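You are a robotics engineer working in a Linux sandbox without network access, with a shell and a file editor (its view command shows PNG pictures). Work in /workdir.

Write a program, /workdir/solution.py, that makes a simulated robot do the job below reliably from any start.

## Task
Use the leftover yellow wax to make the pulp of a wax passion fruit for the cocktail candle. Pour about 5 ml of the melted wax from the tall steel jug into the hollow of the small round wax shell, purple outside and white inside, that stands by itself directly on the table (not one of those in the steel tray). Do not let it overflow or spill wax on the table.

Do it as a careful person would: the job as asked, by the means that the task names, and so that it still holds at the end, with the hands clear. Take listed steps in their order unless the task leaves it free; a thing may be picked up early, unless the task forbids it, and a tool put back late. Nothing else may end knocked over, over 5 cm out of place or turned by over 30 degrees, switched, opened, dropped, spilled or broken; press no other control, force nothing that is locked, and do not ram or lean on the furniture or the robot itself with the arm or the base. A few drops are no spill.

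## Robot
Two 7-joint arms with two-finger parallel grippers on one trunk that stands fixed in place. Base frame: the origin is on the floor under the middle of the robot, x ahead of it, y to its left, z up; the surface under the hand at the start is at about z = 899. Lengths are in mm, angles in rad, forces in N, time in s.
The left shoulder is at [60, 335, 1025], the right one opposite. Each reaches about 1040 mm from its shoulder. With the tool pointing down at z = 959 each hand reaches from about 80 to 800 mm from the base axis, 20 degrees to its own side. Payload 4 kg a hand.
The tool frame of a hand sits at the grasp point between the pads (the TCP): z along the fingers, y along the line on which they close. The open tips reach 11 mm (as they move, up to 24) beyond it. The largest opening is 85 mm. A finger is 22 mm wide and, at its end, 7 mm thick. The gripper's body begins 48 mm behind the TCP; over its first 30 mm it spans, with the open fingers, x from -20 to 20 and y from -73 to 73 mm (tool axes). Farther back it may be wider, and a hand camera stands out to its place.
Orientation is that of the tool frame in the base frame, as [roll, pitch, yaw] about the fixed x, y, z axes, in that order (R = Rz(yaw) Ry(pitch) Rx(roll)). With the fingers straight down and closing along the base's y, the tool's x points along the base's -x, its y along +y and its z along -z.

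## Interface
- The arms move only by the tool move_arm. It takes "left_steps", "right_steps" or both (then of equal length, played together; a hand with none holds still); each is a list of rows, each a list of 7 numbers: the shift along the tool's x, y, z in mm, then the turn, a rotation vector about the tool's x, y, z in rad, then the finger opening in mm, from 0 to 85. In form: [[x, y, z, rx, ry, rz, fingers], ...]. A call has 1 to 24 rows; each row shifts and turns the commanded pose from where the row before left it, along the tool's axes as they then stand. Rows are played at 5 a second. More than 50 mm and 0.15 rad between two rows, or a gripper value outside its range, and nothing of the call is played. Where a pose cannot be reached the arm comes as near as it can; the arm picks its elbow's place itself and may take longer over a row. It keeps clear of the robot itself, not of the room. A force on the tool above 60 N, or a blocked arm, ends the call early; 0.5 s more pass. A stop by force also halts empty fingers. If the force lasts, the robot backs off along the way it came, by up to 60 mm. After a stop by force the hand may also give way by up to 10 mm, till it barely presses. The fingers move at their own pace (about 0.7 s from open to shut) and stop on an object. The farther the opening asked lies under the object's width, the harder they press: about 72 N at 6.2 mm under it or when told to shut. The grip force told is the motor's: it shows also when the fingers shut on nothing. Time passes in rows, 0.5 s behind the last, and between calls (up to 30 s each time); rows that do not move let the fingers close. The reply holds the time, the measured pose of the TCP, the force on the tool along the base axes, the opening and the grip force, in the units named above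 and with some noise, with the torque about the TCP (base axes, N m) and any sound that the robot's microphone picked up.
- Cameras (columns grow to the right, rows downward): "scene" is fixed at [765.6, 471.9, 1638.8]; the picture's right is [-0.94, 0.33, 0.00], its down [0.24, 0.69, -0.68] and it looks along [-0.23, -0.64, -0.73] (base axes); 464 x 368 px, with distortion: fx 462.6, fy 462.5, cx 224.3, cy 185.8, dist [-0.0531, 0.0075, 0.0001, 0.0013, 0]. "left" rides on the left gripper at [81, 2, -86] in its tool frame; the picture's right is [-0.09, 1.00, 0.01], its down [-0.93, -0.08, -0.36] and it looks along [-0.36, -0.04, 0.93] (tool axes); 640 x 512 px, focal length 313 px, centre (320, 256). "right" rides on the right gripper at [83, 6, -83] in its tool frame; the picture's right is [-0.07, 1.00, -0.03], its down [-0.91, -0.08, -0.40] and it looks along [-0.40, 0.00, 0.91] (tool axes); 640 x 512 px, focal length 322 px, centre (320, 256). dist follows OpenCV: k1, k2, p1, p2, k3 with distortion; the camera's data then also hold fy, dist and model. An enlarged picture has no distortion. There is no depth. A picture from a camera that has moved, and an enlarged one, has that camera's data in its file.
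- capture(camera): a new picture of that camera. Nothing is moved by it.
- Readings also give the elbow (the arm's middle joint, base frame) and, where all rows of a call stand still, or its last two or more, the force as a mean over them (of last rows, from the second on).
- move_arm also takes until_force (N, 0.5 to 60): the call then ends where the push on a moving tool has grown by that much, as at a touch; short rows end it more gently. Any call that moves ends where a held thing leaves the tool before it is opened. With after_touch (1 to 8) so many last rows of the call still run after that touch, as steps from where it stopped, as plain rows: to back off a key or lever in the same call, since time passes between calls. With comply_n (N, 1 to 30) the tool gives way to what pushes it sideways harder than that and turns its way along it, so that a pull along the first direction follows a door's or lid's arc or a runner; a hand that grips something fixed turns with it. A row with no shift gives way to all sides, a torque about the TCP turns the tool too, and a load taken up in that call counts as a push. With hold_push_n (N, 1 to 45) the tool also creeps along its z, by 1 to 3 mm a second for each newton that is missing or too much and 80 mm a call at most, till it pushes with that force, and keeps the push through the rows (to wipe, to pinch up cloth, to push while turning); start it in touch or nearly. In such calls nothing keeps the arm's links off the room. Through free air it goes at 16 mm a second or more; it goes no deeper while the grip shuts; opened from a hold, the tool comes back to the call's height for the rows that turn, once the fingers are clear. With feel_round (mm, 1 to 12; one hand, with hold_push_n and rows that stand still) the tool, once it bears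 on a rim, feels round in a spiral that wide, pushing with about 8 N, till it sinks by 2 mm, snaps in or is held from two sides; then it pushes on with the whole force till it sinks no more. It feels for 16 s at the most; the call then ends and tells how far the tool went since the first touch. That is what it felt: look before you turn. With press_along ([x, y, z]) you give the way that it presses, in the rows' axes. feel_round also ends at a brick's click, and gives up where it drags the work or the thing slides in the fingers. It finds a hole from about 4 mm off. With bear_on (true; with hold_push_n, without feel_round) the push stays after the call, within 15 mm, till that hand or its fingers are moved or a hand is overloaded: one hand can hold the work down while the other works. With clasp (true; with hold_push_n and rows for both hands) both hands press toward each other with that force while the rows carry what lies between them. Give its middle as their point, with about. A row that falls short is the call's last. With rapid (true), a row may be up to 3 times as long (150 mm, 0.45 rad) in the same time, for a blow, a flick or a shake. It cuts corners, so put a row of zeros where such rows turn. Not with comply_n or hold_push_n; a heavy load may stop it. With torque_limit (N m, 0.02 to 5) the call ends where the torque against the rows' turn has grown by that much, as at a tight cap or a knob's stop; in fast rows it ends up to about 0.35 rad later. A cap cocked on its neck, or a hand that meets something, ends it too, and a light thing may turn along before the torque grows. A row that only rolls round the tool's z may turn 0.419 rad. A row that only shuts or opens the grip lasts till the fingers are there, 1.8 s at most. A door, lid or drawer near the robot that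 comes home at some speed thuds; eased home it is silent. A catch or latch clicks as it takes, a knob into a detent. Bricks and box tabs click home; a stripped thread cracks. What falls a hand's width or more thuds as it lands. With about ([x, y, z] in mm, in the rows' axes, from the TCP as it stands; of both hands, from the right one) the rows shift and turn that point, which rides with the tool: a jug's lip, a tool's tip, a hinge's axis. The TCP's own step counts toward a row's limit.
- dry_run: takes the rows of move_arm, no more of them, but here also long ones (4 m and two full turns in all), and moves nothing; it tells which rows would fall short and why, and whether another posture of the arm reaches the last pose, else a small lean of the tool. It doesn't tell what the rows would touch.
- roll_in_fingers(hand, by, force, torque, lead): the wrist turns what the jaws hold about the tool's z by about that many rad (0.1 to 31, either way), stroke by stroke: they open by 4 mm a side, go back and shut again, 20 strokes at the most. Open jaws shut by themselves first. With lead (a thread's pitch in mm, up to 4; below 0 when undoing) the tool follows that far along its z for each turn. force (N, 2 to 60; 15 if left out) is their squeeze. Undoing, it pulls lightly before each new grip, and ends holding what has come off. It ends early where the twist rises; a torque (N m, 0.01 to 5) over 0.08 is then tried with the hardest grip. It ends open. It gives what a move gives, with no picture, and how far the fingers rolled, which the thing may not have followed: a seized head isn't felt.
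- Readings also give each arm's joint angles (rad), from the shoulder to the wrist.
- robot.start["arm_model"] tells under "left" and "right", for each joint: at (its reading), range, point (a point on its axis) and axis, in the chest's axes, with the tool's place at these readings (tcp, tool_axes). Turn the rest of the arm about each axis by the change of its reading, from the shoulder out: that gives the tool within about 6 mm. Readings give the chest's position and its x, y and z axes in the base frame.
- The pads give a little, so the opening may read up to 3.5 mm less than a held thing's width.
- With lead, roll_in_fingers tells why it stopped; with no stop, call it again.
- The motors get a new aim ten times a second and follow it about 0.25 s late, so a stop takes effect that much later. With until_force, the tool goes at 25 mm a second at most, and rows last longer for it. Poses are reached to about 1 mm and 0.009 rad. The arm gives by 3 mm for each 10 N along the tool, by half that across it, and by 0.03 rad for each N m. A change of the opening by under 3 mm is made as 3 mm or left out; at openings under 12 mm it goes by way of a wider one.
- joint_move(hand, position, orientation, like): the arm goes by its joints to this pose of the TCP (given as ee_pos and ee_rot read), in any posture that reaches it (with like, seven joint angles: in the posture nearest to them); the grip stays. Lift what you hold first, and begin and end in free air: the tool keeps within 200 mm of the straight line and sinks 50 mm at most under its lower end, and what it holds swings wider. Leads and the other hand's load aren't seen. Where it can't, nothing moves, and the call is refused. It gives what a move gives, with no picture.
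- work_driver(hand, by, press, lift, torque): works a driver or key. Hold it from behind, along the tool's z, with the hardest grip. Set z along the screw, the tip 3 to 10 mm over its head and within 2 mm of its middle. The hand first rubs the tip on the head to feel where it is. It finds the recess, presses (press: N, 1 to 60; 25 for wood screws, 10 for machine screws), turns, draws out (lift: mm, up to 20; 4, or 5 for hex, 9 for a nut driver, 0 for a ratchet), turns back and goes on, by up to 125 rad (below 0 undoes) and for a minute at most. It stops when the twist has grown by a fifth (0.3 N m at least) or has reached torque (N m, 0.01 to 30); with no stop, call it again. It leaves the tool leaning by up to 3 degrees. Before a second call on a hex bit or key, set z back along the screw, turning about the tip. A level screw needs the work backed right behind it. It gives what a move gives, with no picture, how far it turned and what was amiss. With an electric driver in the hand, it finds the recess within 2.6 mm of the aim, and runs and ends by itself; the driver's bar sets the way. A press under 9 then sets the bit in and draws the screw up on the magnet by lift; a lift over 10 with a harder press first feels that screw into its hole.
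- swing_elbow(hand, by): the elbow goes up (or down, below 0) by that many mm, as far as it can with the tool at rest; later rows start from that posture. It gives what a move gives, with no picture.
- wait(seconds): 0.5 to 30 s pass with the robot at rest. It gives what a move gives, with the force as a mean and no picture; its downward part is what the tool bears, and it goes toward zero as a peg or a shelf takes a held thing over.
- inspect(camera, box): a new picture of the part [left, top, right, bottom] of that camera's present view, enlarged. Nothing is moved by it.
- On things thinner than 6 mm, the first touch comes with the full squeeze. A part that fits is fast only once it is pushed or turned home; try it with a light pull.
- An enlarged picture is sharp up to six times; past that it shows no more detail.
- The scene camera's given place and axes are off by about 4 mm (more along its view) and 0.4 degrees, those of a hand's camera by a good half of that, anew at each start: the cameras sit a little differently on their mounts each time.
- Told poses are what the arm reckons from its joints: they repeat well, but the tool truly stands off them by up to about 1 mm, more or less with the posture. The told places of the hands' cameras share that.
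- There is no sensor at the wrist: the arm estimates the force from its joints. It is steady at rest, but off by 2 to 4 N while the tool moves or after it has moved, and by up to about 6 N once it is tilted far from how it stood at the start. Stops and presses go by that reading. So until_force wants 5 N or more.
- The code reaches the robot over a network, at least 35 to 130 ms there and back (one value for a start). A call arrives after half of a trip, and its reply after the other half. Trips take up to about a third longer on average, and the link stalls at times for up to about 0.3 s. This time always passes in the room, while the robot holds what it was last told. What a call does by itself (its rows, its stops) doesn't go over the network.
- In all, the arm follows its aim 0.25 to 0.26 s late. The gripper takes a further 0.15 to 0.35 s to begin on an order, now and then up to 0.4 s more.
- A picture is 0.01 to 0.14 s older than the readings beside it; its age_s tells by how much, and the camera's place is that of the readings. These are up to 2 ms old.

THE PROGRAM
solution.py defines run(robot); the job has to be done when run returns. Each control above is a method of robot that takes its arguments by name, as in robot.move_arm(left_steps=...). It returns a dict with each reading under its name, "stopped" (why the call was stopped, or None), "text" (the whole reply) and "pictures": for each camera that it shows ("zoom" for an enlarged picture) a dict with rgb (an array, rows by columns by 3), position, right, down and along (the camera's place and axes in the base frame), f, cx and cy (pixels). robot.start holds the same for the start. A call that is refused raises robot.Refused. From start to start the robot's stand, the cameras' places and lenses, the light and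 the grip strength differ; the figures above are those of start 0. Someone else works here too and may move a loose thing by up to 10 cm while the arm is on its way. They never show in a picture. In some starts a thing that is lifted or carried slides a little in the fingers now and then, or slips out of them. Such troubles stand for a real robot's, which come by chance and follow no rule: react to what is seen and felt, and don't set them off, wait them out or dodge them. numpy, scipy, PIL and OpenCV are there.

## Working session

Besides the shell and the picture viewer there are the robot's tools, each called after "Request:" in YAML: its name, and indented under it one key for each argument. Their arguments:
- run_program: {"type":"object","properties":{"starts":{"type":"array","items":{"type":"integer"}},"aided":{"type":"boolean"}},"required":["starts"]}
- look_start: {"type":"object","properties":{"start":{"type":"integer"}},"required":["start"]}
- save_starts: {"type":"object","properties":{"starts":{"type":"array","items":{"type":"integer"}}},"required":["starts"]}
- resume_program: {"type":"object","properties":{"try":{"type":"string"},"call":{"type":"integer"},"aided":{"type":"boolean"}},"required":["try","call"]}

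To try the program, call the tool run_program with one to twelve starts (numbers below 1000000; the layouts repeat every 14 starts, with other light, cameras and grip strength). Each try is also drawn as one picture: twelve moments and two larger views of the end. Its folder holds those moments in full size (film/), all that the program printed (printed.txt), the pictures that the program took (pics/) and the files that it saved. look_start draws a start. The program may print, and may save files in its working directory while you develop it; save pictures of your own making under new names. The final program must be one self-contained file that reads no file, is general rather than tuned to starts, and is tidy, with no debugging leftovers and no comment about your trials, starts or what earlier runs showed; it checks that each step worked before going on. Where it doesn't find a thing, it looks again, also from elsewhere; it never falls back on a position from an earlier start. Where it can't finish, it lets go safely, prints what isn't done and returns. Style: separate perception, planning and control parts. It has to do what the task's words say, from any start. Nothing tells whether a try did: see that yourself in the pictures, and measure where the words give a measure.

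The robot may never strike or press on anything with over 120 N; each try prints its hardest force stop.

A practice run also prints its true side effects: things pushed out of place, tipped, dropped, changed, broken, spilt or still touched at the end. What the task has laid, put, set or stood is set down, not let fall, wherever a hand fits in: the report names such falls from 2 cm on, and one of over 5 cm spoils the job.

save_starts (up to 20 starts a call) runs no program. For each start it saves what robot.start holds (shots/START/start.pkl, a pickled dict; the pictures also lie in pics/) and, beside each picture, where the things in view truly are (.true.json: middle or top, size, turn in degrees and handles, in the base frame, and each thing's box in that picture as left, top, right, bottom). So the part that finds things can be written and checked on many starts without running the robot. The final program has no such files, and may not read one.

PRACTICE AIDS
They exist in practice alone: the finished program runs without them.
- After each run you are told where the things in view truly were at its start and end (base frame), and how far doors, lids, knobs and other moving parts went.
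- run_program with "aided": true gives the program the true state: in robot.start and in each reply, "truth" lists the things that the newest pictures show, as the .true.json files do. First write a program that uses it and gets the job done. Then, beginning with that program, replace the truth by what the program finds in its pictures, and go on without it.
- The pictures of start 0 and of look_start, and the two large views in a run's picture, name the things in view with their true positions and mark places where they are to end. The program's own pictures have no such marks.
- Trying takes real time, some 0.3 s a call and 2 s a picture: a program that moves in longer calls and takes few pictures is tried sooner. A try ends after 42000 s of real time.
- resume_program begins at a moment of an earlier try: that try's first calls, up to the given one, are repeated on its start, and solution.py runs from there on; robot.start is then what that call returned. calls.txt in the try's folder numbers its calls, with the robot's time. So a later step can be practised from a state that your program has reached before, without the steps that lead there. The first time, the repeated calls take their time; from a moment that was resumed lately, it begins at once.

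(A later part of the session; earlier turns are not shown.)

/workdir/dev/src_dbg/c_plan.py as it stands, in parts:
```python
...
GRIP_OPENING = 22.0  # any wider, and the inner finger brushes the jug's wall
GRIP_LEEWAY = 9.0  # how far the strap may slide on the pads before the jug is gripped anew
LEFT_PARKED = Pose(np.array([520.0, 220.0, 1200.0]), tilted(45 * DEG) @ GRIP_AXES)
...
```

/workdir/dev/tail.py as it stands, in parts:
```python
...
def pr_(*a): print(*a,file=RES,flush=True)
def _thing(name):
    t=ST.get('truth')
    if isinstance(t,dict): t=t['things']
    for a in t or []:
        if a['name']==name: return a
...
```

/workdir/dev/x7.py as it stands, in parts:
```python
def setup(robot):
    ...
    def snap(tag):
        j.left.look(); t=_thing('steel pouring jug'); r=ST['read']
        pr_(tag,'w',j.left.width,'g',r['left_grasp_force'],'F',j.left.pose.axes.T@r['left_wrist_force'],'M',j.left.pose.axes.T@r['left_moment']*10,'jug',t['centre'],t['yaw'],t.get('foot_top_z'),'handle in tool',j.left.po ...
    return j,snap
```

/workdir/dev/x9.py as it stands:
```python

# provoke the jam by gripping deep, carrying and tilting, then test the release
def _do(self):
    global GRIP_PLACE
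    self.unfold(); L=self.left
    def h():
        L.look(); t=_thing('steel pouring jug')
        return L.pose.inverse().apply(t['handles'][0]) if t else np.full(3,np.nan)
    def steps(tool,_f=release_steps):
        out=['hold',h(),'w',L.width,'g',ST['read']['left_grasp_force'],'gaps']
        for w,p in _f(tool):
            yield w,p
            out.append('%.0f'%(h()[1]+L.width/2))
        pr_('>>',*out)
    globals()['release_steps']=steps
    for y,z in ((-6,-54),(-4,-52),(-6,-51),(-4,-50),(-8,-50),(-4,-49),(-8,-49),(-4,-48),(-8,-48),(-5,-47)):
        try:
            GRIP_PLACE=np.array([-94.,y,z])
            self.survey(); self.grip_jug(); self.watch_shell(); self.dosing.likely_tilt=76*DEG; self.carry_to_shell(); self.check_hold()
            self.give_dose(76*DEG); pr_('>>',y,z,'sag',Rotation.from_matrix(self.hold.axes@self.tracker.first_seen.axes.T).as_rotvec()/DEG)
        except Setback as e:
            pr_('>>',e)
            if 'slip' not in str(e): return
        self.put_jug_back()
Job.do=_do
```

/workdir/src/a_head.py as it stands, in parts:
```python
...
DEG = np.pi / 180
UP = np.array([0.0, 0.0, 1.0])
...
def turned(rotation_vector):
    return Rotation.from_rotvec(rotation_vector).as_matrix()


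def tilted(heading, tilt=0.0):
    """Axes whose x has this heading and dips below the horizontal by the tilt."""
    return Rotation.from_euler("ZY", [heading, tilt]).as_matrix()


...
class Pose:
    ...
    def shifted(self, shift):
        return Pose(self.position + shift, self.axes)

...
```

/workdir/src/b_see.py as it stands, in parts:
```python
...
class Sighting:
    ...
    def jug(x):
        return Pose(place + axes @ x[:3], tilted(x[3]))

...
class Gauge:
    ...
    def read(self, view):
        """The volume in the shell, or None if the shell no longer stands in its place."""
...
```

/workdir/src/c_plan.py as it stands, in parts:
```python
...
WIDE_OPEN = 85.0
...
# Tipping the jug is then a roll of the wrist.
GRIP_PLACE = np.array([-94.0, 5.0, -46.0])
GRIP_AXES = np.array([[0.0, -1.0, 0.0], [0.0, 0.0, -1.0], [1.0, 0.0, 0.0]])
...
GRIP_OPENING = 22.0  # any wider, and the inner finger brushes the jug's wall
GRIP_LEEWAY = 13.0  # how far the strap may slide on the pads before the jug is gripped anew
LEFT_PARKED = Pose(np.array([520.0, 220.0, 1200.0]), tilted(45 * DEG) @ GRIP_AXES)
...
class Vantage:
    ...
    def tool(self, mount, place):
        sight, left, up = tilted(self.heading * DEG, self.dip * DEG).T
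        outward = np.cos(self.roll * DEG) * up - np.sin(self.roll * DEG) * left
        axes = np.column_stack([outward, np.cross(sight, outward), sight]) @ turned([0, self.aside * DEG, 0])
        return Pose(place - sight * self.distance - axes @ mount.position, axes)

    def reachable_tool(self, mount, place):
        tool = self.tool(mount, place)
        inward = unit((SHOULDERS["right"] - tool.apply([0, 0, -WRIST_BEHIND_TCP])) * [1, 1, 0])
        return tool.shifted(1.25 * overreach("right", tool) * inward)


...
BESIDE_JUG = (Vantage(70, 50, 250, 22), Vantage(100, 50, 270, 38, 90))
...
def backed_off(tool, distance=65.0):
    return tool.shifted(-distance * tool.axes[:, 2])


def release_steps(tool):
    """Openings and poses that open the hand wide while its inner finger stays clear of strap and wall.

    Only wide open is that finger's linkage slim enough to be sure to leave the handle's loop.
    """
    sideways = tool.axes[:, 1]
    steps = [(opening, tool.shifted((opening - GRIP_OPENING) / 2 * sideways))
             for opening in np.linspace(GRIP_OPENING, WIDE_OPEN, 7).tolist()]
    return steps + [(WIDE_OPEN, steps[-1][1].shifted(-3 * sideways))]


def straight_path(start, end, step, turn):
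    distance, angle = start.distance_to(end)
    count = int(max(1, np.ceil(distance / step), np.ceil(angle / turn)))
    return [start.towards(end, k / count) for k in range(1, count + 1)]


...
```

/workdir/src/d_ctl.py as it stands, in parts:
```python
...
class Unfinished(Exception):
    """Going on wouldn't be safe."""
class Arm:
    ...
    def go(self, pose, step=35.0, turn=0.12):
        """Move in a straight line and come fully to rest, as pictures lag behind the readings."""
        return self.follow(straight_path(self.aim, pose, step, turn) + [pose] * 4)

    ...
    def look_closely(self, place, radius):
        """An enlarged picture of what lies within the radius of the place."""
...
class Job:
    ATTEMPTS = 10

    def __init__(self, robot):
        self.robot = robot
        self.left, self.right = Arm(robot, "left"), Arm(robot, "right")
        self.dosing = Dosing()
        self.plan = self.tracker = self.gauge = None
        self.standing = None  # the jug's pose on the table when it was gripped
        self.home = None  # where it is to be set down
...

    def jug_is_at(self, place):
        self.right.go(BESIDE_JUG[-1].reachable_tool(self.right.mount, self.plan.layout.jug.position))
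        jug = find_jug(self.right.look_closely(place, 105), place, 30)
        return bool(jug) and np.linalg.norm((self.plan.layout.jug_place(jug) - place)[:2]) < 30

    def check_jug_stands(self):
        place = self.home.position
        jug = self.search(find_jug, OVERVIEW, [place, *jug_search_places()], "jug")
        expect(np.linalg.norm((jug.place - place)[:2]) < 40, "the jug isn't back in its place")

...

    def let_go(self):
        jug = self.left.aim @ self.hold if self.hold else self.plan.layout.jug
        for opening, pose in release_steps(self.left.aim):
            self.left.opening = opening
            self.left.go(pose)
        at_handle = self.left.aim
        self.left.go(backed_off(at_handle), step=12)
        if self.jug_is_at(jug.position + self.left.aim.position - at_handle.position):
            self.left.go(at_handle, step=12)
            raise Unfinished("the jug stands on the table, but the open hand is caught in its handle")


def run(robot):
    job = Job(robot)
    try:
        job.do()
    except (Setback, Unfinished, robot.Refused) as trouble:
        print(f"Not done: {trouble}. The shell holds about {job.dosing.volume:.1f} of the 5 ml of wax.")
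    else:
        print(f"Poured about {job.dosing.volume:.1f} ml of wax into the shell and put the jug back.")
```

```bash
cd /workdir && cat runs/036*/res.txt runs/037*/res.txt | sed 's/ M \[[^]]*\]//; s/w 8.*F/F/; s/handle in tool//' | cut -c1-130
```

```text
start F [ 3.4  1.2 -2.1] jug [674.0, -91.0, 985.0] 21.0 [906.0, 1065.0]  [-12.1 -41.4 -17.3]
down+roll F [ 5.3  4.5 -1.7] jug [673.0, -92.0, 985.0] 21.0 [905.0, 1066.0]  [-11.8 -40.9 -16.9]
  back F [-3.1 -0.9 -1.9] jug [676.0, -91.0, 985.0] 20.0 [907.0, 1062.0]  [ -9.1 -38.8 -16.2]
down+roll F [ 0.3 -1.6 -0.8] jug [674.0, -91.0, 985.0] 22.0 [906.0, 1064.0]  [  1.7 -38.3 -15.6]
  back F [-1.5 -0.7 -2.4] jug [674.0, -91.0, 985.0] 22.0 [907.0, 1062.0]  [ -9.6 -35.9 -15.3]
pitch F [-0.4  0.2 -1.6] jug [674.0, -91.0, 985.0] 22.0 [907.0, 1062.0]  [ -2.6 -38.3 -15.8]
  back F [-2.1  0.2  0.5] jug [674.0, -91.0, 985.0] 22.0 [907.0, 1062.0]  [ -9.4 -35.6 -14.9]
pitch F [-1.1 -1.4 -2.1] jug [674.0, -91.0, 985.0] 22.0 [907.0, 1062.0]  [ -6.  -38.6 -14.5]
  back F [-1.9  0.4 -2.3] jug [674.0, -91.0, 985.0] 22.0 [907.0, 1062.0]  [ -9.2 -35.9 -14.8]
yaw F [ 0.9 -2.6 -0.2] jug [673.0, -91.0, 985.0] 23.0 [906.0, 1063.0]  [ -5.5 -38.8 -15.7]
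  back F [-1.  -0.8  0.1] jug [673.0, -91.0, 985.0] 24.0 [907.0, 1062.0]  [ -9.8 -34.5 -13.3]
yaw F [-3.5 -0.6 -1. ] jug [673.0, -91.0, 985.0] 24.0 [907.0, 1062.0]  [ -4.6 -36.7 -12.5]
  back F [-0.8  0.4  0.9] jug [673.0, -91.0, 985.0] 24.0 [907.0, 1062.0]  [ -9.2 -34.4 -13.4]
start F [ 2.4 -0.7 -0.9] jug [674.0, -87.0, 985.0] 25.0 [907.0, 1062.0]  [-11.9 -41.9 -21.2]
down+roll F [ 1.2 -0.4 -0.4] jug [673.0, -88.0, 985.0] 25.0 [906.0, 1063.0]  [ -4.1 -40.2 -20.4]
  back F [ 0.3  0.1 -1. ] jug [673.0, -88.0, 985.0] 26.0 [907.0, 1062.0]  [ -9.8 -38.  -20.3]
down+roll F [-0.4 -0.9 -1. ] jug [673.0, -88.0, 985.0] 25.0 [907.0, 1062.0]  [  1.1 -39.2 -19.9]
  back F [-0.7  1.  -1.3] jug [673.0, -88.0, 985.0] 25.0 [907.0, 1062.0]  [ -9.7 -36.6 -20.1]
pitch F [-1.5 -0.   1.4] jug [673.0, -88.0, 985.0] 25.0 [907.0, 1062.0]  [ -3.  -39.6 -20.1]
  back F [-1.4 -0.7  0.4] jug [673.0, -88.0, 985.0] 25.0 [907.0, 1062.0]  [-10.1 -36.7 -19.7]
pitch F [-1.2 -0.  -1.9] jug [673.0, -88.0, 985.0] 25.0 [907.0, 1062.0]  [ -7.3 -39.7 -19.3]
  back F [-1.2  0.  -2.1] jug [673.0, -88.0, 985.0] 25.0 [907.0, 1062.0]  [-10.2 -37.  -19.5]
yaw F [ 0.7 -0.7  0.6] jug [670.0, -88.0, 985.0] 26.0 [907.0, 1062.0]  [ -5.4 -39.9 -20.5]
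  back F [-2.9  0.  -1.6] jug [670.0, -88.0, 985.0] 27.0 [907.0, 1062.0]  [-10.1 -34.2 -19.2]
yaw F [-2.3 -1.3 -0.7] jug [670.0, -88.0, 985.0] 27.0 [907.0, 1062.0]  [ -6.1 -35.3 -17.4]
  back F [-3.4  2.3 -0.7] jug [670.0, -88.0, 985.0] 27.0 [907.0, 1062.0]  [-10.9 -34.1 -19.2]
```

```bash
cd /workdir; python3 - <<'EOF'
p='src/c_plan.py'; s=open(p).read()
s=s.replace("GRIP_PLACE = np.array([-94.0, 5.0, -46.0])","GRIP_PLACE = np.array([-94.0, 10.0, -48.0])  # deeper or higher, the inner finger may jam under the arch")
s=s.replace("GRIP_LEEWAY = 13.0","GRIP_LEEWAY = 9.0")
a=s.index('def release_steps'); b=s.index('def straight_path')
s=s[:a]+'''def opening_steps(tool):
    """Openings and poses that open the hand wide while its inner finger stays put in the handle's loop."""
    return [(opening, tool.shifted((opening - GRIP_OPENING) / 2 * tool.axes[:, 1]))
            for opening in np.linspace(GRIP_OPENING, WIDE_OPEN, 7).tolist()]


def peeling_poses(tool):
    """Poses that take the open hand's inner finger down along the strap, back up, and off it.

    The roll keeps a jug that clings to the finger flat on the table, which so strips it off.
    """
    pad, roll = np.array([0.0, -WIDE_OPEN / 2, 0.0]), turned([0, 0, -6 * DEG])
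    lowered = (tool @ Pose(pad - roll @ pad, roll)).shifted(-12 * UP)
    return [lowered, tool.shifted(-3 * tool.axes[:, 1])]


'''+s[b:]
open(p,'w').write(s)
p='src/d_ctl.py'; s=open(p).read()
a=s.index('    def jug_is_at'); b=s.index('    def check_jug_stands')
s=s[:a]+s[b:]
a=s.index('    def let_go'); b=s.index('def run(robot)')
s=s[:a]+'''    def let_go(self):
        for opening, opened in opening_steps(self.left.aim):
            self.left.opening = opening
            self.left.go(opened)
        for _ in range(4):
            for pose in peeling_poses(opened):
                self.left.go(pose, step=4, turn=0.04)
            if not self.jug_follows_hand():
                self.left.go(backed_off(self.left.aim, 50), step=12)
                return
            self.left.go(opened, step=4)
        raise Unfinished("the jug stands on the table, but the open hand is caught in its handle")

    def jug_follows_hand(self):
        """Draw the hand back a little, and see whether the handle comes along."""
        place = self.plan.layout.jug.position
        self.right.go(BESIDE_JUG[-1].reachable_tool(self.right.mount, place))
        before = find_jug(self.right.look_closely(place, 125), place, 50)
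        self.left.go(backed_off(self.left.aim, 16), step=4)
        after = find_jug(self.right.look_closely(place, 125), place, 50)
        handles = [jug.place + tilted(jug.heading) @ GRIP_PLACE for jug in (before, after) if jug]
        return len(handles) == 2 and np.linalg.norm(handles[1] - handles[0]) > 9


'''+s[b:]
s=s.replace("ATTEMPTS = 10","ATTEMPTS = 20")
open(p,'w').write(s)
p='dev/x9.py'; s=open(p).read()
s=s.replace("release_steps","opening_steps")
import re
s=re.sub(r"for y,z in \(\(.*\)\):","for y,z in ((-4,-44),(-6,-44),(-4,-43.5),(-8,-44),(-5,-44.5),(-4,-44),(-6,-44),(-4,-44.5),(-8,-44),(-5,-44)):",s)
s=s.replace("; pr_('>>',y,z,'sag',Rotation.from_matrix(self.hold.axes@self.tracker.first_seen.axes.T).as_rotvec()/DEG)","")
s+='''
_jf=Job.jug_follows_hand
def _jf2(j):
    global find_jug
    f=find_jug; seen=[]
    def g(*a):
        r=f(*a); t=_thing('steel pouring jug'); seen.append((r.place+tilted(r.heading)@GRIP_PLACE if r else np.full(3,np.nan),np.array(t['handles'][0]))); return r
    find_jug=g; r=_jf(j); find_jug=f
    pr_('>> follows',r,'seen %.1f true %.1f'%tuple(np.linalg.norm(seen[1][k]-seen[0][k]) for k in (0,1))); return r
Job.jug_follows_hand=_jf2
'''
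open(p,'w').write(s)
EOF
./build.sh dev/tail.py dev/x9.py
```

```text
(no output)
```

Request:
run_program:
  starts: [200,202]
  aided: true

```text
start 200: the program ran to its end; ended at 966 s after 612 calls; force stops 0; side effects: none; picture: runs/038_start200/film.png
truly, at the start (base frame, mm): steel pouring jug middle [666.0, -97.0, 985.0], turned 29.0 degrees; wax fruit shell middle [783.0, -7.0, 918.0], turned -94.0 degrees; waxy teaspoon middle [513.0, -222.0, 913.0], turned 16.0 degrees
truly, at the end (base frame, mm): steel pouring jug middle [668.0, -93.0, 985.0], turned 30.0 degrees; wax fruit shell middle [783.0, -7.0, 918.0], turned -94.0 degrees; cardboard wick holder middle [797.0, 134.0, 1073.0], turned -112.0 degrees; kitchen scale tare button middle [623.0, 364.0, 926.0], slid to -0.0 (shut 0.0, open 2.0); waxy teaspoon middle [513.0, -222.0, 913.0], turned 16.0 degrees; garland stem middle [902.0, -195.0, 932.0], turned to 0.1 degrees (shut 0.0, open 70.0); garland stem middle [911.0, -124.0, 937.0], turned to -0.0 degrees (shut 0.0, open 70.0); cocktail glass candle middle [794.0, 134.0, 1010.0], turned -112.0 degrees; garland stem middle [897.0, -273.0, 937.0], turned to -0.0 degrees (shut 0.0, open 70.0); silk flower garland middle [905.0, -48.0, 932.0], turned -94.0 degrees; garland stem middle [882.0, -339.0, 932.0], turned to 0.6 degrees (shut 0.0, open 70.0); kitchen scale middle [650.0, 463.0, 916.0], turned -48.0 degrees; garland stem middle [919.0, 30.0, 936.0], turned to 0.0 degrees (shut 0.0, open 70.0); garland stem middle [888.0, -426.0, 939.0], turned to -0.0 degrees (shut 0.0, open 70.0); garland stem middle [918.0, 114.0, 933.0], turned to 0.4 degrees (shut 0.0, open 70.0)
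truly, parts that move: kitchen scale tare button slides from 0 (shut) to 2 (open) mm: -0 at the start, -0 to -0 on the way, -0 at the end; garland stem turns from 0 (shut) to 70 (open) degrees: -0 at the start, -0 to -0 on the way, -0 at the end; garland stem turns from 0 (shut) to 70 (open) degrees: 0.1 at the start, 0.1 to 0.1 on the way, 0.1 at the end; garland stem turns from 0 (shut) to 70 (open) degrees: 0 at the start, 0 to 0 on the way, 0 at the end; garland stem turns from 0 (shut) to 70 (open) degrees: -0 at the start, -0 to -0 on the way, -0 at the end; garland stem turns from 0 (shut) to 70 (open) degrees: 0.4 at the start, 0.4 to 0.4 on the way, 0.4 at the end; garland stem turns from 0 (shut) to 70 (open) degrees: 0.6 at the start, 0.6 to 0.6 on the way, 0.6 at the end; garland stem turns from 0 (shut) to 70 (open) degrees: 0 at the start, 0 to 0 on the way, 0 at the end
Poured about 0.0 ml of wax into the shell and put the jug back.

start 202: the program ran to its end; ended at 958 s after 614 calls; force stops 0; side effects: none; picture: runs/038_start202/film.png
truly, at the start (base frame, mm): steel pouring jug middle [725.0, -168.0, 968.0], turned 38.0 degrees; wax fruit shell middle [818.0, -89.0, 901.0], turned -78.0 degrees; waxy teaspoon middle [574.0, -309.0, 897.0], turned -53.0 degrees; kitchen scale tare button middle [599.0, 364.0, 910.0], slid to -0.0 (shut 0.0, open 2.0)
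truly, at the end (base frame, mm): steel pouring jug middle [731.0, -167.0, 968.0], turned 34.0 degrees; wax fruit shell middle [818.0, -89.0, 901.0], turned -78.0 degrees; garland stem middle [944.0, -268.0, 916.0], turned to 0.1 degrees (shut 0.0, open 70.0); waxy teaspoon middle [574.0, -309.0, 897.0], turned -53.0 degrees; garland stem middle [939.0, -349.0, 921.0], turned to 0.0 degrees (shut 0.0, open 70.0); garland stem middle [953.0, -196.0, 922.0], turned to 0.0 degrees (shut 0.0, open 70.0); kitchen scale tare button middle [599.0, 364.0, 910.0], slid to -0.0 (shut 0.0, open 2.0); cardboard wick holder middle [874.0, 31.0, 1057.0], turned -48.0 degrees; garland stem middle [924.0, -416.0, 916.0], turned to 0.6 degrees (shut 0.0, open 70.0); cocktail glass candle middle [873.0, 29.0, 993.0], turned -48.0 degrees; silk flower garland middle [947.0, -118.0, 916.0], turned -94.0 degrees; kitchen scale middle [690.0, 411.0, 899.0], turned -95.0 degrees; garland stem middle [961.0, -38.0, 920.0], turned to 0.0 degrees (shut 0.0, open 70.0); garland stem middle [930.0, -505.0, 923.0], turned to 0.0 degrees (shut 0.0, open 70.0); garland stem middle [960.0, 47.0, 917.0], turned to 0.4 degrees (shut 0.0, open 70.0); garland stem middle [927.0, -584.0, 916.0], turned to -0.0 degrees (shut 0.0, open 70.0)
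truly, parts that move: kitchen scale tare button slides from 0 (shut) to 2 (open) mm: -0 at the start, -0 to -0 on the way, -0 at the end; garland stem turns from 0 (shut) to 70 (open) degrees: 0 at the start, 0 to 0 on the way, 0 at the end; garland stem turns from 0 (shut) to 70 (open) degrees: 0.1 at the start, 0.1 to 0.1 on the way, 0.1 at the end; garland stem turns from 0 (shut) to 70 (open) degrees: 0 at the start, 0 to 0 on the way, 0 at the end; garland stem turns from 0 (shut) to 70 (open) degrees: 0 at the start, 0 to 0 on the way, 0 at the end; garland stem turns from 0 (shut) to 70 (open) degrees: 0.6 at the start, 0.6 to 0.6 on the way, 0.6 at the end; garland stem turns from 0 (shut) to 70 (open) degrees: 0.4 at the start, 0.4 to 0.4 on the way, 0.4 at the end; garland stem turns from 0 (shut) to 70 (open) degrees: 0 at the start, 0 to 0 on the way, 0 at the end
Poured about 0.0 ml of wax into the shell and put the jug back.
```

```bash
cd /workdir && for d in runs/038*; do echo $d; grep -h -e '^>>' $d/res.txt | cut -c4-140 | paste - -; done
```

```text
runs/038_start200
hold [-11.3  -1.5 -11.9] w 2.3 g 77.8 gaps -0 -0 -0 1 1 1 1	follows False seen 0.6 true 0.0
hold [-11.9  -1.2 -20.1] w 3.2 g 77.5 gaps 0 1 1 7 7 7 6	follows False seen 0.3 true 0.0
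hold [-11.3  -0.7 -16.2] w 3.2 g 78.2 gaps 6 7 6 8 8 8 8	follows False seen 0.2 true 0.0
hold [-11.1  -0.2 -13.5] w 2.3 g 78.6 gaps 8 8 8 8 8 8 8	follows False seen 0.2 true 0.0
hold [-10.   -0.9  -5.4] w 2.9 g 78.2 gaps 10 11 10 11 11 11 10	follows False seen 0.2 true 0.0
hold [-11.   -0.7  -4.5] w 2.3 g 78.4 gaps 10 10 10 10 10 10 10	follows False seen 0.2 true 0.0
hold [-11.6  -1.5 -21. ] w 3.2 g 77.2 gaps 6 7 7 7 7 8 8	follows False seen 0.7 true 0.0
hold [-11.2  -0.4  -4.5] w 2.3 g 78.1 gaps 10 11 10 10 10 10 10	follows False seen 0.2 true 0.0
hold [-11.6  -0.1 -10.8] w 2.3 g 77.6 gaps -0 0 0 -1 -0 0 1	follows True seen 16.6 true 16.4
follows True seen 19.1 true 15.3	follows False seen 0.1 true 0.0
hold [-9.  -0.4 -6.8] w 2.9 g 78.1 gaps 9 10 11 11 10 10 11	follows False seen 0.3 true 0.0
runs/038_start202
hold [-11.1  -0.1  -6.7] w 2.3 g 69.2 gaps 1 1 1 1 2 1 1	follows False seen 0.3 true 0.0
hold [-10.7  -0.1 -21.2] w 3.0 g 68.3 gaps 7 7 6 9 8 10 9	follows False seen 0.1 true 0.0
hold [-11.4  -0.2  -5.3] w 2.7 g 69.0 gaps 1 2 5 7 6 7 6	follows False seen 0.2 true 0.0
hold [-10.8   0.5  -9.4] w 2.3 g 69.3 gaps 10 11 10 11 10 10 10	follows False seen 0.1 true 0.0
hold [-11.   -0.1 -18.7] w 3.4 g 68.7 gaps 1 1 2 2 3 5 5	follows False seen 0.1 true 0.0
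hold [-9.9  0.8 -5.2] w 2.7 g 69.6 gaps 10 11 10 11 10 10 10	follows False seen 0.3 true 0.0
hold [-10.4   0.5 -12.8] w 2.3 g 69.2 gaps 9 10 10 10 9 10 10	follows False seen 0.5 true 0.0
hold [-10.7   0.1 -11.4] w 2.3 g 70.1 gaps 9 11 10 11 10 11 10	follows False seen 0.3 true 0.0
hold [-7.7  0.1 -6.6] w 2.7 g 69.2 gaps 11 11 11 11 11 11 10	follows False seen 0.2 true 0.0
hold [-10.8  -0.7 -20.1] w 3.0 g 68.9 gaps 7 7 7 9 9 8 8	follows False seen 0.5 true 0.0
```

```bash
cd /workdir && ./build.sh && wc solution.py && cat build.sh && cat src/a_head.py && cat src/d_ctl.py
```

```text
  967  5038 43799 solution.py
#!/bin/bash
# ./build.sh [dev tails...]  (no argument = final program)
cd /workdir; cat src/*.py "$@" > solution.py; python3 -c "import solution"
"""Pour about 5 ml of melted wax from the steel jug into the wax fruit shell.

The left hand takes the jug by its handle and pours in short doses. The right
hand's camera surveys the table and reads the level in the shell after each dose.
Lengths are in mm, angles in rad, volumes in ml.
"""
import contextlib
import warnings
from dataclasses import dataclass

import cv2
import numpy as np
from scipy import ndimage, optimize
from scipy.spatial.transform import Rotation

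# ------------------------------------------------------------------ geometry

DEG = np.pi / 180
UP = np.array([0.0, 0.0, 1.0])


def unit(vector):
    vector = np.asarray(vector, float)
    return vector / np.linalg.norm(vector, axis=-1, keepdims=True)


def level_direction(heading):
    """Horizontal unit vector(s) with the given heading."""
    heading = np.asarray(heading, float)
    return np.stack([np.cos(heading), np.sin(heading), np.zeros_like(heading)], -1)


def heading_of(vector):
    return float(np.arctan2(vector[1], vector[0]))


def wrap(angle):
    return (angle + np.pi) % (2 * np.pi) - np.pi


def turned(rotation_vector):
    return Rotation.from_rotvec(rotation_vector).as_matrix()


def tilted(heading, tilt=0.0):
    """Axes whose x has this heading and dips below the horizontal by the tilt."""
    return Rotation.from_euler("ZY", [heading, tilt]).as_matrix()


@dataclass
class Pose:
    position: np.ndarray
    axes: np.ndarray

    def __matmul__(self, other):
        return Pose(self.apply(other.position), self.axes @ other.axes)

    def apply(self, points):
        return np.asarray(points, float) @ self.axes.T + self.position

    def inverse(self):
        return Pose(-self.axes.T @ self.position, self.axes.T)

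    def shifted(self, shift):
        return Pose(self.position + shift, self.axes)

    def step_to(self, other):
        """Shift and rotation vector, in this pose's own axes, that lead to the other pose."""
        step = self.inverse() @ other
        return step.position, Rotation.from_matrix(step.axes).as_rotvec()

    def distance_to(self, other):
        return tuple(np.linalg.norm(part) for part in self.step_to(other))

    def towards(self, other, share):
        shift, turn = self.step_to(other)
        return self @ Pose(shift * share, turned(turn * share))


# ------------------------------------------------------- shapes of the things

TABLE_HEIGHT = 899.0  # rough; only the searches begin from it

# The jug's frame lies in the middle of its mouth, x towards the spout, z up.
JUG_HEIGHT = 155.0
JUG_RADIUS = 52.6
RIM_BAND = 2.9  # width of the flared band inside the rim
SPOUT_REACH = 8.1
SPOUT_SPREAD = 16 * DEG
LIP = np.array([60.0, 0.0, 0.0])
STRAP_HALF_WIDTH = 11.7
ARCH_MIDDLE = np.array([-72.1, 0.0, -33.4])  # the handle's strap begins with a half round
ARCH_RADII = (20.3, 21.5, 21.1, 20.0, 19.7, 20.4, 21.0)  # every 30 degrees, from the wall on

# A shell's place is the middle of its mouth.
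SHELL_HEIGHT = 21.0
SHELL_RADIUS = 21.0
MOUTH_RADIUS = 14.3
HOLLOW_DEPTHS = np.array([0.0, 2.0, 5.0, 8.0, 11.0, 13.5, 15.4, 16.4])
HOLLOW_RADII = np.array([MOUTH_RADIUS, 13.9, 13.4, 12.8, 11.8, 9.7, 6.0, 0.0])


def rim_curve(first, last, drop=0.0):
    angles = np.arange(first, last, 3) * DEG
    radii = JUG_RADIUS + SPOUT_REACH * np.exp(-(angles / SPOUT_SPREAD) ** 2)
    return level_direction(angles) * radii[:, None] - drop * UP


def strap_curve(first, last, side):
    degrees = np.arange(first, last, 4)
    radii = np.interp(degrees, np.arange(0, 181, 30), ARCH_RADII)
    x, z, _ = (level_direction(degrees * DEG) * radii[:, None]).T
    return ARCH_MIDDLE + np.column_stack([x, np.full_like(x, side * STRAP_HALF_WIDTH), z])


def outline(*curves):
    """The curves' points, each paired with a point a little farther along its tangent."""
    return np.vstack([np.stack([c, c + unit(np.gradient(c, axis=0))], 1) for c in curves])


def hollow_volume(depth):
    """What the shell holds when filled to this depth under its mouth."""
    depths = np.linspace(depth, HOLLOW_DEPTHS[-1], 80)
    areas = np.pi * np.interp(depths, HOLLOW_DEPTHS, HOLLOW_RADII) ** 2
    return float(areas.mean() * (depths[-1] - depth)) / 1000


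JUG_FROM_ABOVE = outline(rim_curve(-180, 180), strap_curve(50, 155, 1), strap_curve(50, 155, -1))
JUG_FROM_ITS_LEFT = outline(rim_curve(-180, 180), rim_curve(-160, -35, RIM_BAND),
                            strap_curve(0, 181, 1), strap_curve(50, 140, -1))


# ------------------------------------------------------------------- control

class Setback(Exception):
    """A step didn't work out; the job can begin again with a new look."""


class Unfinished(Exception):
    """Going on wouldn't be safe."""


class Arm:
    def __init__(self, robot, hand):
        self.robot, self.hand = robot, hand
        self.opening = WIDE_OPEN
        self.note(robot.start)
        self.aim = self.pose
        self.lens = View(robot.start["pictures"][hand])
        self.mount = self.pose.inverse() @ self.lens.pose

    def note(self, reply):
        self.pose = Pose(np.array(reply[self.hand + "_ee_pos"], float),
                         Rotation.from_euler("xyz", reply[self.hand + "_ee_rot"]).as_matrix())
        self.width = reply[self.hand + "_gripper_width"]

    def follow(self, path):
        """Play a row for each pose, or more for a long step; tells whether the hand got to the last."""
        path = [pose for a, b in zip([self.aim, *path], path) for pose in straight_path(a, b, 45.0, 0.14)]
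        for first in range(0, len(path), 24):
            part = path[first:first + 24]
            rows = [[*map(float, np.concatenate(a.step_to(b))), self.opening]
                    for a, b in zip([self.aim, *part], part)]
            reply = self.robot.move_arm(**{self.hand + "_steps": rows})
            self.note(reply)
            distance, angle = self.pose.distance_to(part[-1])
            if reply["stopped"] or distance > 6 or angle > 0.06:
                self.aim = self.pose
                return False
            self.aim = part[-1]
        return True

    def go(self, pose, step=35.0, turn=0.12):
        """Move in a straight line and come fully to rest, as pictures lag behind the readings."""
        return self.follow(straight_path(self.aim, pose, step, turn) + [pose] * 4)

    def swing(self, pose, posture=None):
        """Go by the joints, for large turns in free air; failing that, in a straight line."""
        with warnings.catch_warnings():
            warnings.simplefilter("ignore")  # a level hand sits at the Euler angles' singularity
            angles = Rotation.from_matrix(pose.axes).as_euler("xyz")
        try:
            reply = self.robot.joint_move(hand=self.hand, position=pose.position.tolist(),
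                                          orientation=angles.tolist(), **({"like": posture} if posture else {}))
        except self.robot.Refused:
            return self.go(pose)
        self.note(reply)
        self.aim = self.pose if reply["stopped"] else pose
        return not reply["stopped"]

    def set_fingers(self, opening):
        self.opening = opening
        self.follow([self.aim] * 5)

    def look(self):
        return View(self.robot.capture(camera=self.hand)["pictures"][self.hand])

    def look_closely(self, place, radius):
        """An enlarged picture of what lies within the radius of the place."""
        self.lens.pose = self.pose @ self.mount
        expect(self.lens.shows(place), "the camera couldn't be turned to its target")
        middle, half = self.lens.project(place), radius * self.lens.pixels_per_mm(place)
        box = np.clip([middle - half, middle + half], 0, self.lens.size).astype(int).ravel().tolist()
        return View(self.robot.inspect(camera=self.hand, box=box)["pictures"]["zoom"])


def expect(condition, otherwise):
    if not condition:
        raise Setback(otherwise)


class Job:
    ATTEMPTS = 20

    def __init__(self, robot):
        self.robot = robot
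        self.left, self.right = Arm(robot, "left"), Arm(robot, "right")
        self.dosing = Dosing()
        self.plan = self.tracker = self.gauge = None
        self.standing = None  # the jug's pose on the table when it was gripped
        self.home = None  # where it is to be set down
        self.hold = None  # the jug's pose in the left hand, while it is held
        self.way_back = []  # poses through which the jug has been carried
        self.at_handle = False

    def do(self):
        self.unfold()
        for attempt in range(1, self.ATTEMPTS + 1):
            try:
                self.survey()
                self.grip_jug()
                self.watch_shell()
                self.carry_to_shell()
                self.pour()
                break
            except Setback as setback:
                if attempt == self.ATTEMPTS:
                    raise
                print(f"Beginning again: {setback}.")
            finally:
                self.put_jug_back()
        self.check_jug_stands()

    def unfold(self):
        """Raise and part the hands, and turn their cameras up."""
        for arm, y in ((self.left, 250.0), (self.right, -250.0)):
            arm.go(Pose(np.array([430.0, y, 1220.0]), arm.aim.axes))
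        expect(self.left.swing(LEFT_PARKED, GRIP_POSTURE), "the left arm can't take up its posture")
        expect(self.right.swing(OVERVIEW.tool(self.right.mount, jug_search_places()[0]), OVERVIEW_POSTURE),
               "the right arm can't take up its posture")

    # Finding the things

    def search(self, find, vantage, places, name):
        for place in places:
            self.right.go(vantage.reachable_tool(self.right.mount, place))
            sighting = find(self.right.look(), place, 300)
            if sighting:
                return sighting
        raise Setback(f"the {name} isn't to be seen")

    def sight_jug(self, vantage, place):
        self.right.go(vantage.reachable_tool(self.right.mount, place))
        sighting = find_jug(self.right.look_closely(place, 105), place, 30)
        expect(sighting, "the jug isn't where it was seen")
        return sighting

    def sight_shell(self, vantage, place):
        self.right.go(vantage.reachable_tool(self.right.mount, place))
        sighting = find_shell(self.right.look_closely(place, 55), place, 20)
        expect(sighting, "the shell isn't where it was seen")
        return sighting

    def survey(self):
        """Measure jug and shell from several sides. The right hand ends looking at the jug."""
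        glimpse = self.search(find_jug, OVERVIEW, jug_search_places(), "jug")
        jug = self.sight_jug(OVER_JUG, glimpse.place)
        places = shell_search_places(jug)
        shell = find_shell(jug.view, places[0], 300) or self.search(find_shell, OVER_SHELL, places, "shell")
        shell = self.sight_shell(OVER_SHELL, shell.place)
        shell_view = self.right.look()
        layout = Layout([jug, *(self.sight_jug(v, jug.place) for v in BESIDE_JUG)], [shell])
        expect(layout.misfit < 5, "the looks at the jug don't agree")
        candles = [place for view in (glimpse.view, shell_view)
                   for place in find_candles(view, layout.jug.position)]
        self.plan = plan_pour(layout, {"left": self.left.mount, "right": self.right.mount}, candles)

    def check_jug(self, tolerance):
        """Where the jug stands now; it has to be within the tolerance of where it was measured."""
        layout = self.plan.layout
        before = layout.jug_sightings[-1]
        now = find_jug(self.right.look_closely(before.place, 105), before.place, 30)
        expect(now, "the jug has been moved")
        shift = layout.jug_place(now) - layout.jug_place(before)
        sight = unit(now.place - now.view.pose.position)
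        shift -= sight * shift[2] / sight[2]
        expect(np.linalg.norm(shift) < tolerance, "the jug has been moved")
        return layout.jug.shifted(shift)

    def check_jug_stands(self):
        place = self.home.position
        jug = self.search(find_jug, OVERVIEW, [place, *jug_search_places()], "jug")
        expect(np.linalg.norm((jug.place - place)[:2]) < 40, "the jug isn't back in its place")

    def watch_shell(self):
        """Bring the right camera to where it reads the level, and measure the shell once more."""
        layout = self.plan.layout
        sighting = self.sight_shell(self.plan.watch, layout.shell)
        layout = Layout(layout.jug_sightings, [*layout.shell_sightings, sighting])
        expect(layout.misfit < 5, "the shell has been moved")
        self.plan.layout = layout
        self.gauge = Gauge(sighting)

    def read_gauge(self):
        volume = self.gauge.read(self.right.look_closely(self.gauge.place, 45))
        expect(volume is not None, "the shell has been moved")
        return volume

    # Handling the jug

    def grip_jug(self):
        grip = grip_pose(self.plan.layout)
        if overreach("left", grip) > 10:
            raise Unfinished("the jug's handle is out of the left hand's reach")
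        self.left.opening = GRIP_OPENING
        expect(self.left.go(backed_off(grip).shifted(130 * UP)), "the hand didn't get over the handle")
        self.check_jug(3.0)
        expect(self.left.go(backed_off(grip), step=25), "the hand didn't get beside the handle")
        self.check_jug(3.0)
        self.at_handle = True
        expect(self.left.go(grip, step=12), "the hand didn't get to the handle")
        self.left.set_fingers(0.0)
        expect(self.holding(), "the fingers shut on nothing")
        self.standing = self.check_jug(8.0)
        if self.home is None or self.home.distance_to(self.standing)[0] > 30:
            self.home = self.plan.layout.jug
        self.hold = self.left.pose.inverse() @ self.standing
        self.tracker = HoldTracker(self.left.mount, self.left.look(), self.hold)
        expect(self.tracker.first_seen, "the jug isn't seen in the hand")
        self.dosing.doubt(0.9 * DEG)

    def holding(self):
        return self.left.opening == 0 and 1.2 < self.left.width < 10

    def check_hold(self):
        """Take up any slide of the jug in the fingers; tells whether there was one."""
        hold = self.tracker.look(self.left.look()) if self.holding() else None
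        expect(hold, "the jug has slipped from its hold")
        distance, angle = hold.inverse().distance_to(self.hold.inverse())
        slid = distance > 0.8 or angle > 0.45 * DEG
        if slid:
            self.hold = hold
        return slid

    def tools(self, jug_path):
        return [jug @ self.hold.inverse() for jug in jug_path]

    def ease_jug(self, jug, count):
        goal, = self.tools([jug])
        return self.left.follow([self.left.aim.towards(goal, share) for share in eased(count)])

    def carry_to_shell(self):
        path = self.plan.carrying(self.standing, self.dosing.tilt)
        self.way_back = path[:1]
        expect(self.ease_jug(path[0], 8), "the jug didn't come up")
        self.check_hold()
        self.way_back = path
        expect(self.left.follow(self.tools(path)), "the jug didn't get to the shell")

    def pour(self):
        dosing = self.dosing
        dosing.volume = self.read_gauge()
        while not dosing.enough():
            if dosing.hopeless():
                raise Unfinished("the level in the shell doesn't rise as the jug is tipped")
            if self.check_hold():
                dosing.doubt(0.35 * DEG)
            expect(self.tracker.slide(self.hold) < GRIP_LEEWAY, "the jug has slid too far in the fingers")
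            self.give_dose(dosing.tilt)
            dosing.record(self.read_gauge())
            if dosing.enough():
                self.robot.wait(seconds=1.5)  # for the ripples to die down
                dosing.volume = (self.read_gauge() + self.read_gauge()) / 2

    def give_dose(self, tilt):
        """Lower the lip, tip the jug past the brink for about a second, and go back to rest."""
        brink, rest = self.plan.pouring(tilt - PULSE_TILT), self.plan.resting(tilt)
        expect(self.ease_jug(brink, 6), "the jug didn't get down to the shell")
        path = [self.plan.pouring(tilt - PULSE_TILT / 2)] + [self.plan.pouring(tilt)] * 6 + [brink] * 3
        path += [brink.towards(rest, share) for share in eased(5)] + [rest] * 2
        expect(self.left.follow(self.tools(path)), "the jug was stopped over the shell")

    def put_jug_back(self):
        """Stand the jug where it was taken from, let go of it and draw the hand clear."""
        if self.way_back and self.holding():
            self.set_jug_down()
        if self.at_handle:
            self.let_go()
        self.way_back, self.hold, self.at_handle = [], None, False
        self.left.go(self.left.aim.shifted(max(0.0, LEFT_PARKED.position[2] - 60 - self.left.aim.position[2]) * UP))
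        self.left.go(LEFT_PARKED)

    def set_jug_down(self):
        now = self.left.aim @ self.hold
        reached = int(np.argmin([np.dot(now.distance_to(jug), (1, 200)) for jug in self.way_back]))
        self.ease_jug(self.way_back[reached], 5)
        self.left.follow(self.tools(self.way_back[:reached][::-1]))
        for height in (8.0, -0.8):
            with contextlib.suppress(Setback):
                self.check_hold()
            self.ease_jug(self.home.shifted(height * UP), 6)

    def let_go(self):
        for opening, opened in opening_steps(self.left.aim):
            self.left.opening = opening
            self.left.go(opened)
        for _ in range(4):
            for pose in peeling_poses(opened):
                self.left.go(pose, step=4, turn=0.04)
            if not self.jug_follows_hand():
                self.left.go(backed_off(self.left.aim, 50), step=12)
                return
            self.left.go(opened, step=4)
        raise Unfinished("the jug stands on the table, but the open hand is caught in its handle")

    def jug_follows_hand(self):
        """Draw the hand back a little, and see whether the handle comes along."""
        place = self.plan.layout.jug.position
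        self.right.go(BESIDE_JUG[-1].reachable_tool(self.right.mount, place))
        before = find_jug(self.right.look_closely(place, 125), place, 50)
        self.left.go(backed_off(self.left.aim, 16), step=4)
        after = find_jug(self.right.look_closely(place, 125), place, 50)
        handles = [jug.place + tilted(jug.heading) @ GRIP_PLACE for jug in (before, after) if jug]
        return len(handles) == 2 and np.linalg.norm(handles[1] - handles[0]) > 9


def run(robot):
    job = Job(robot)
    try:
        job.do()
    except (Setback, Unfinished, robot.Refused) as trouble:
        print(f"Not done: {trouble}. The shell holds about {job.dosing.volume:.1f} of the 5 ml of wax.")
    else:
        print(f"Poured about {job.dosing.volume:.1f} ml of wax into the shell and put the jug back.")
```

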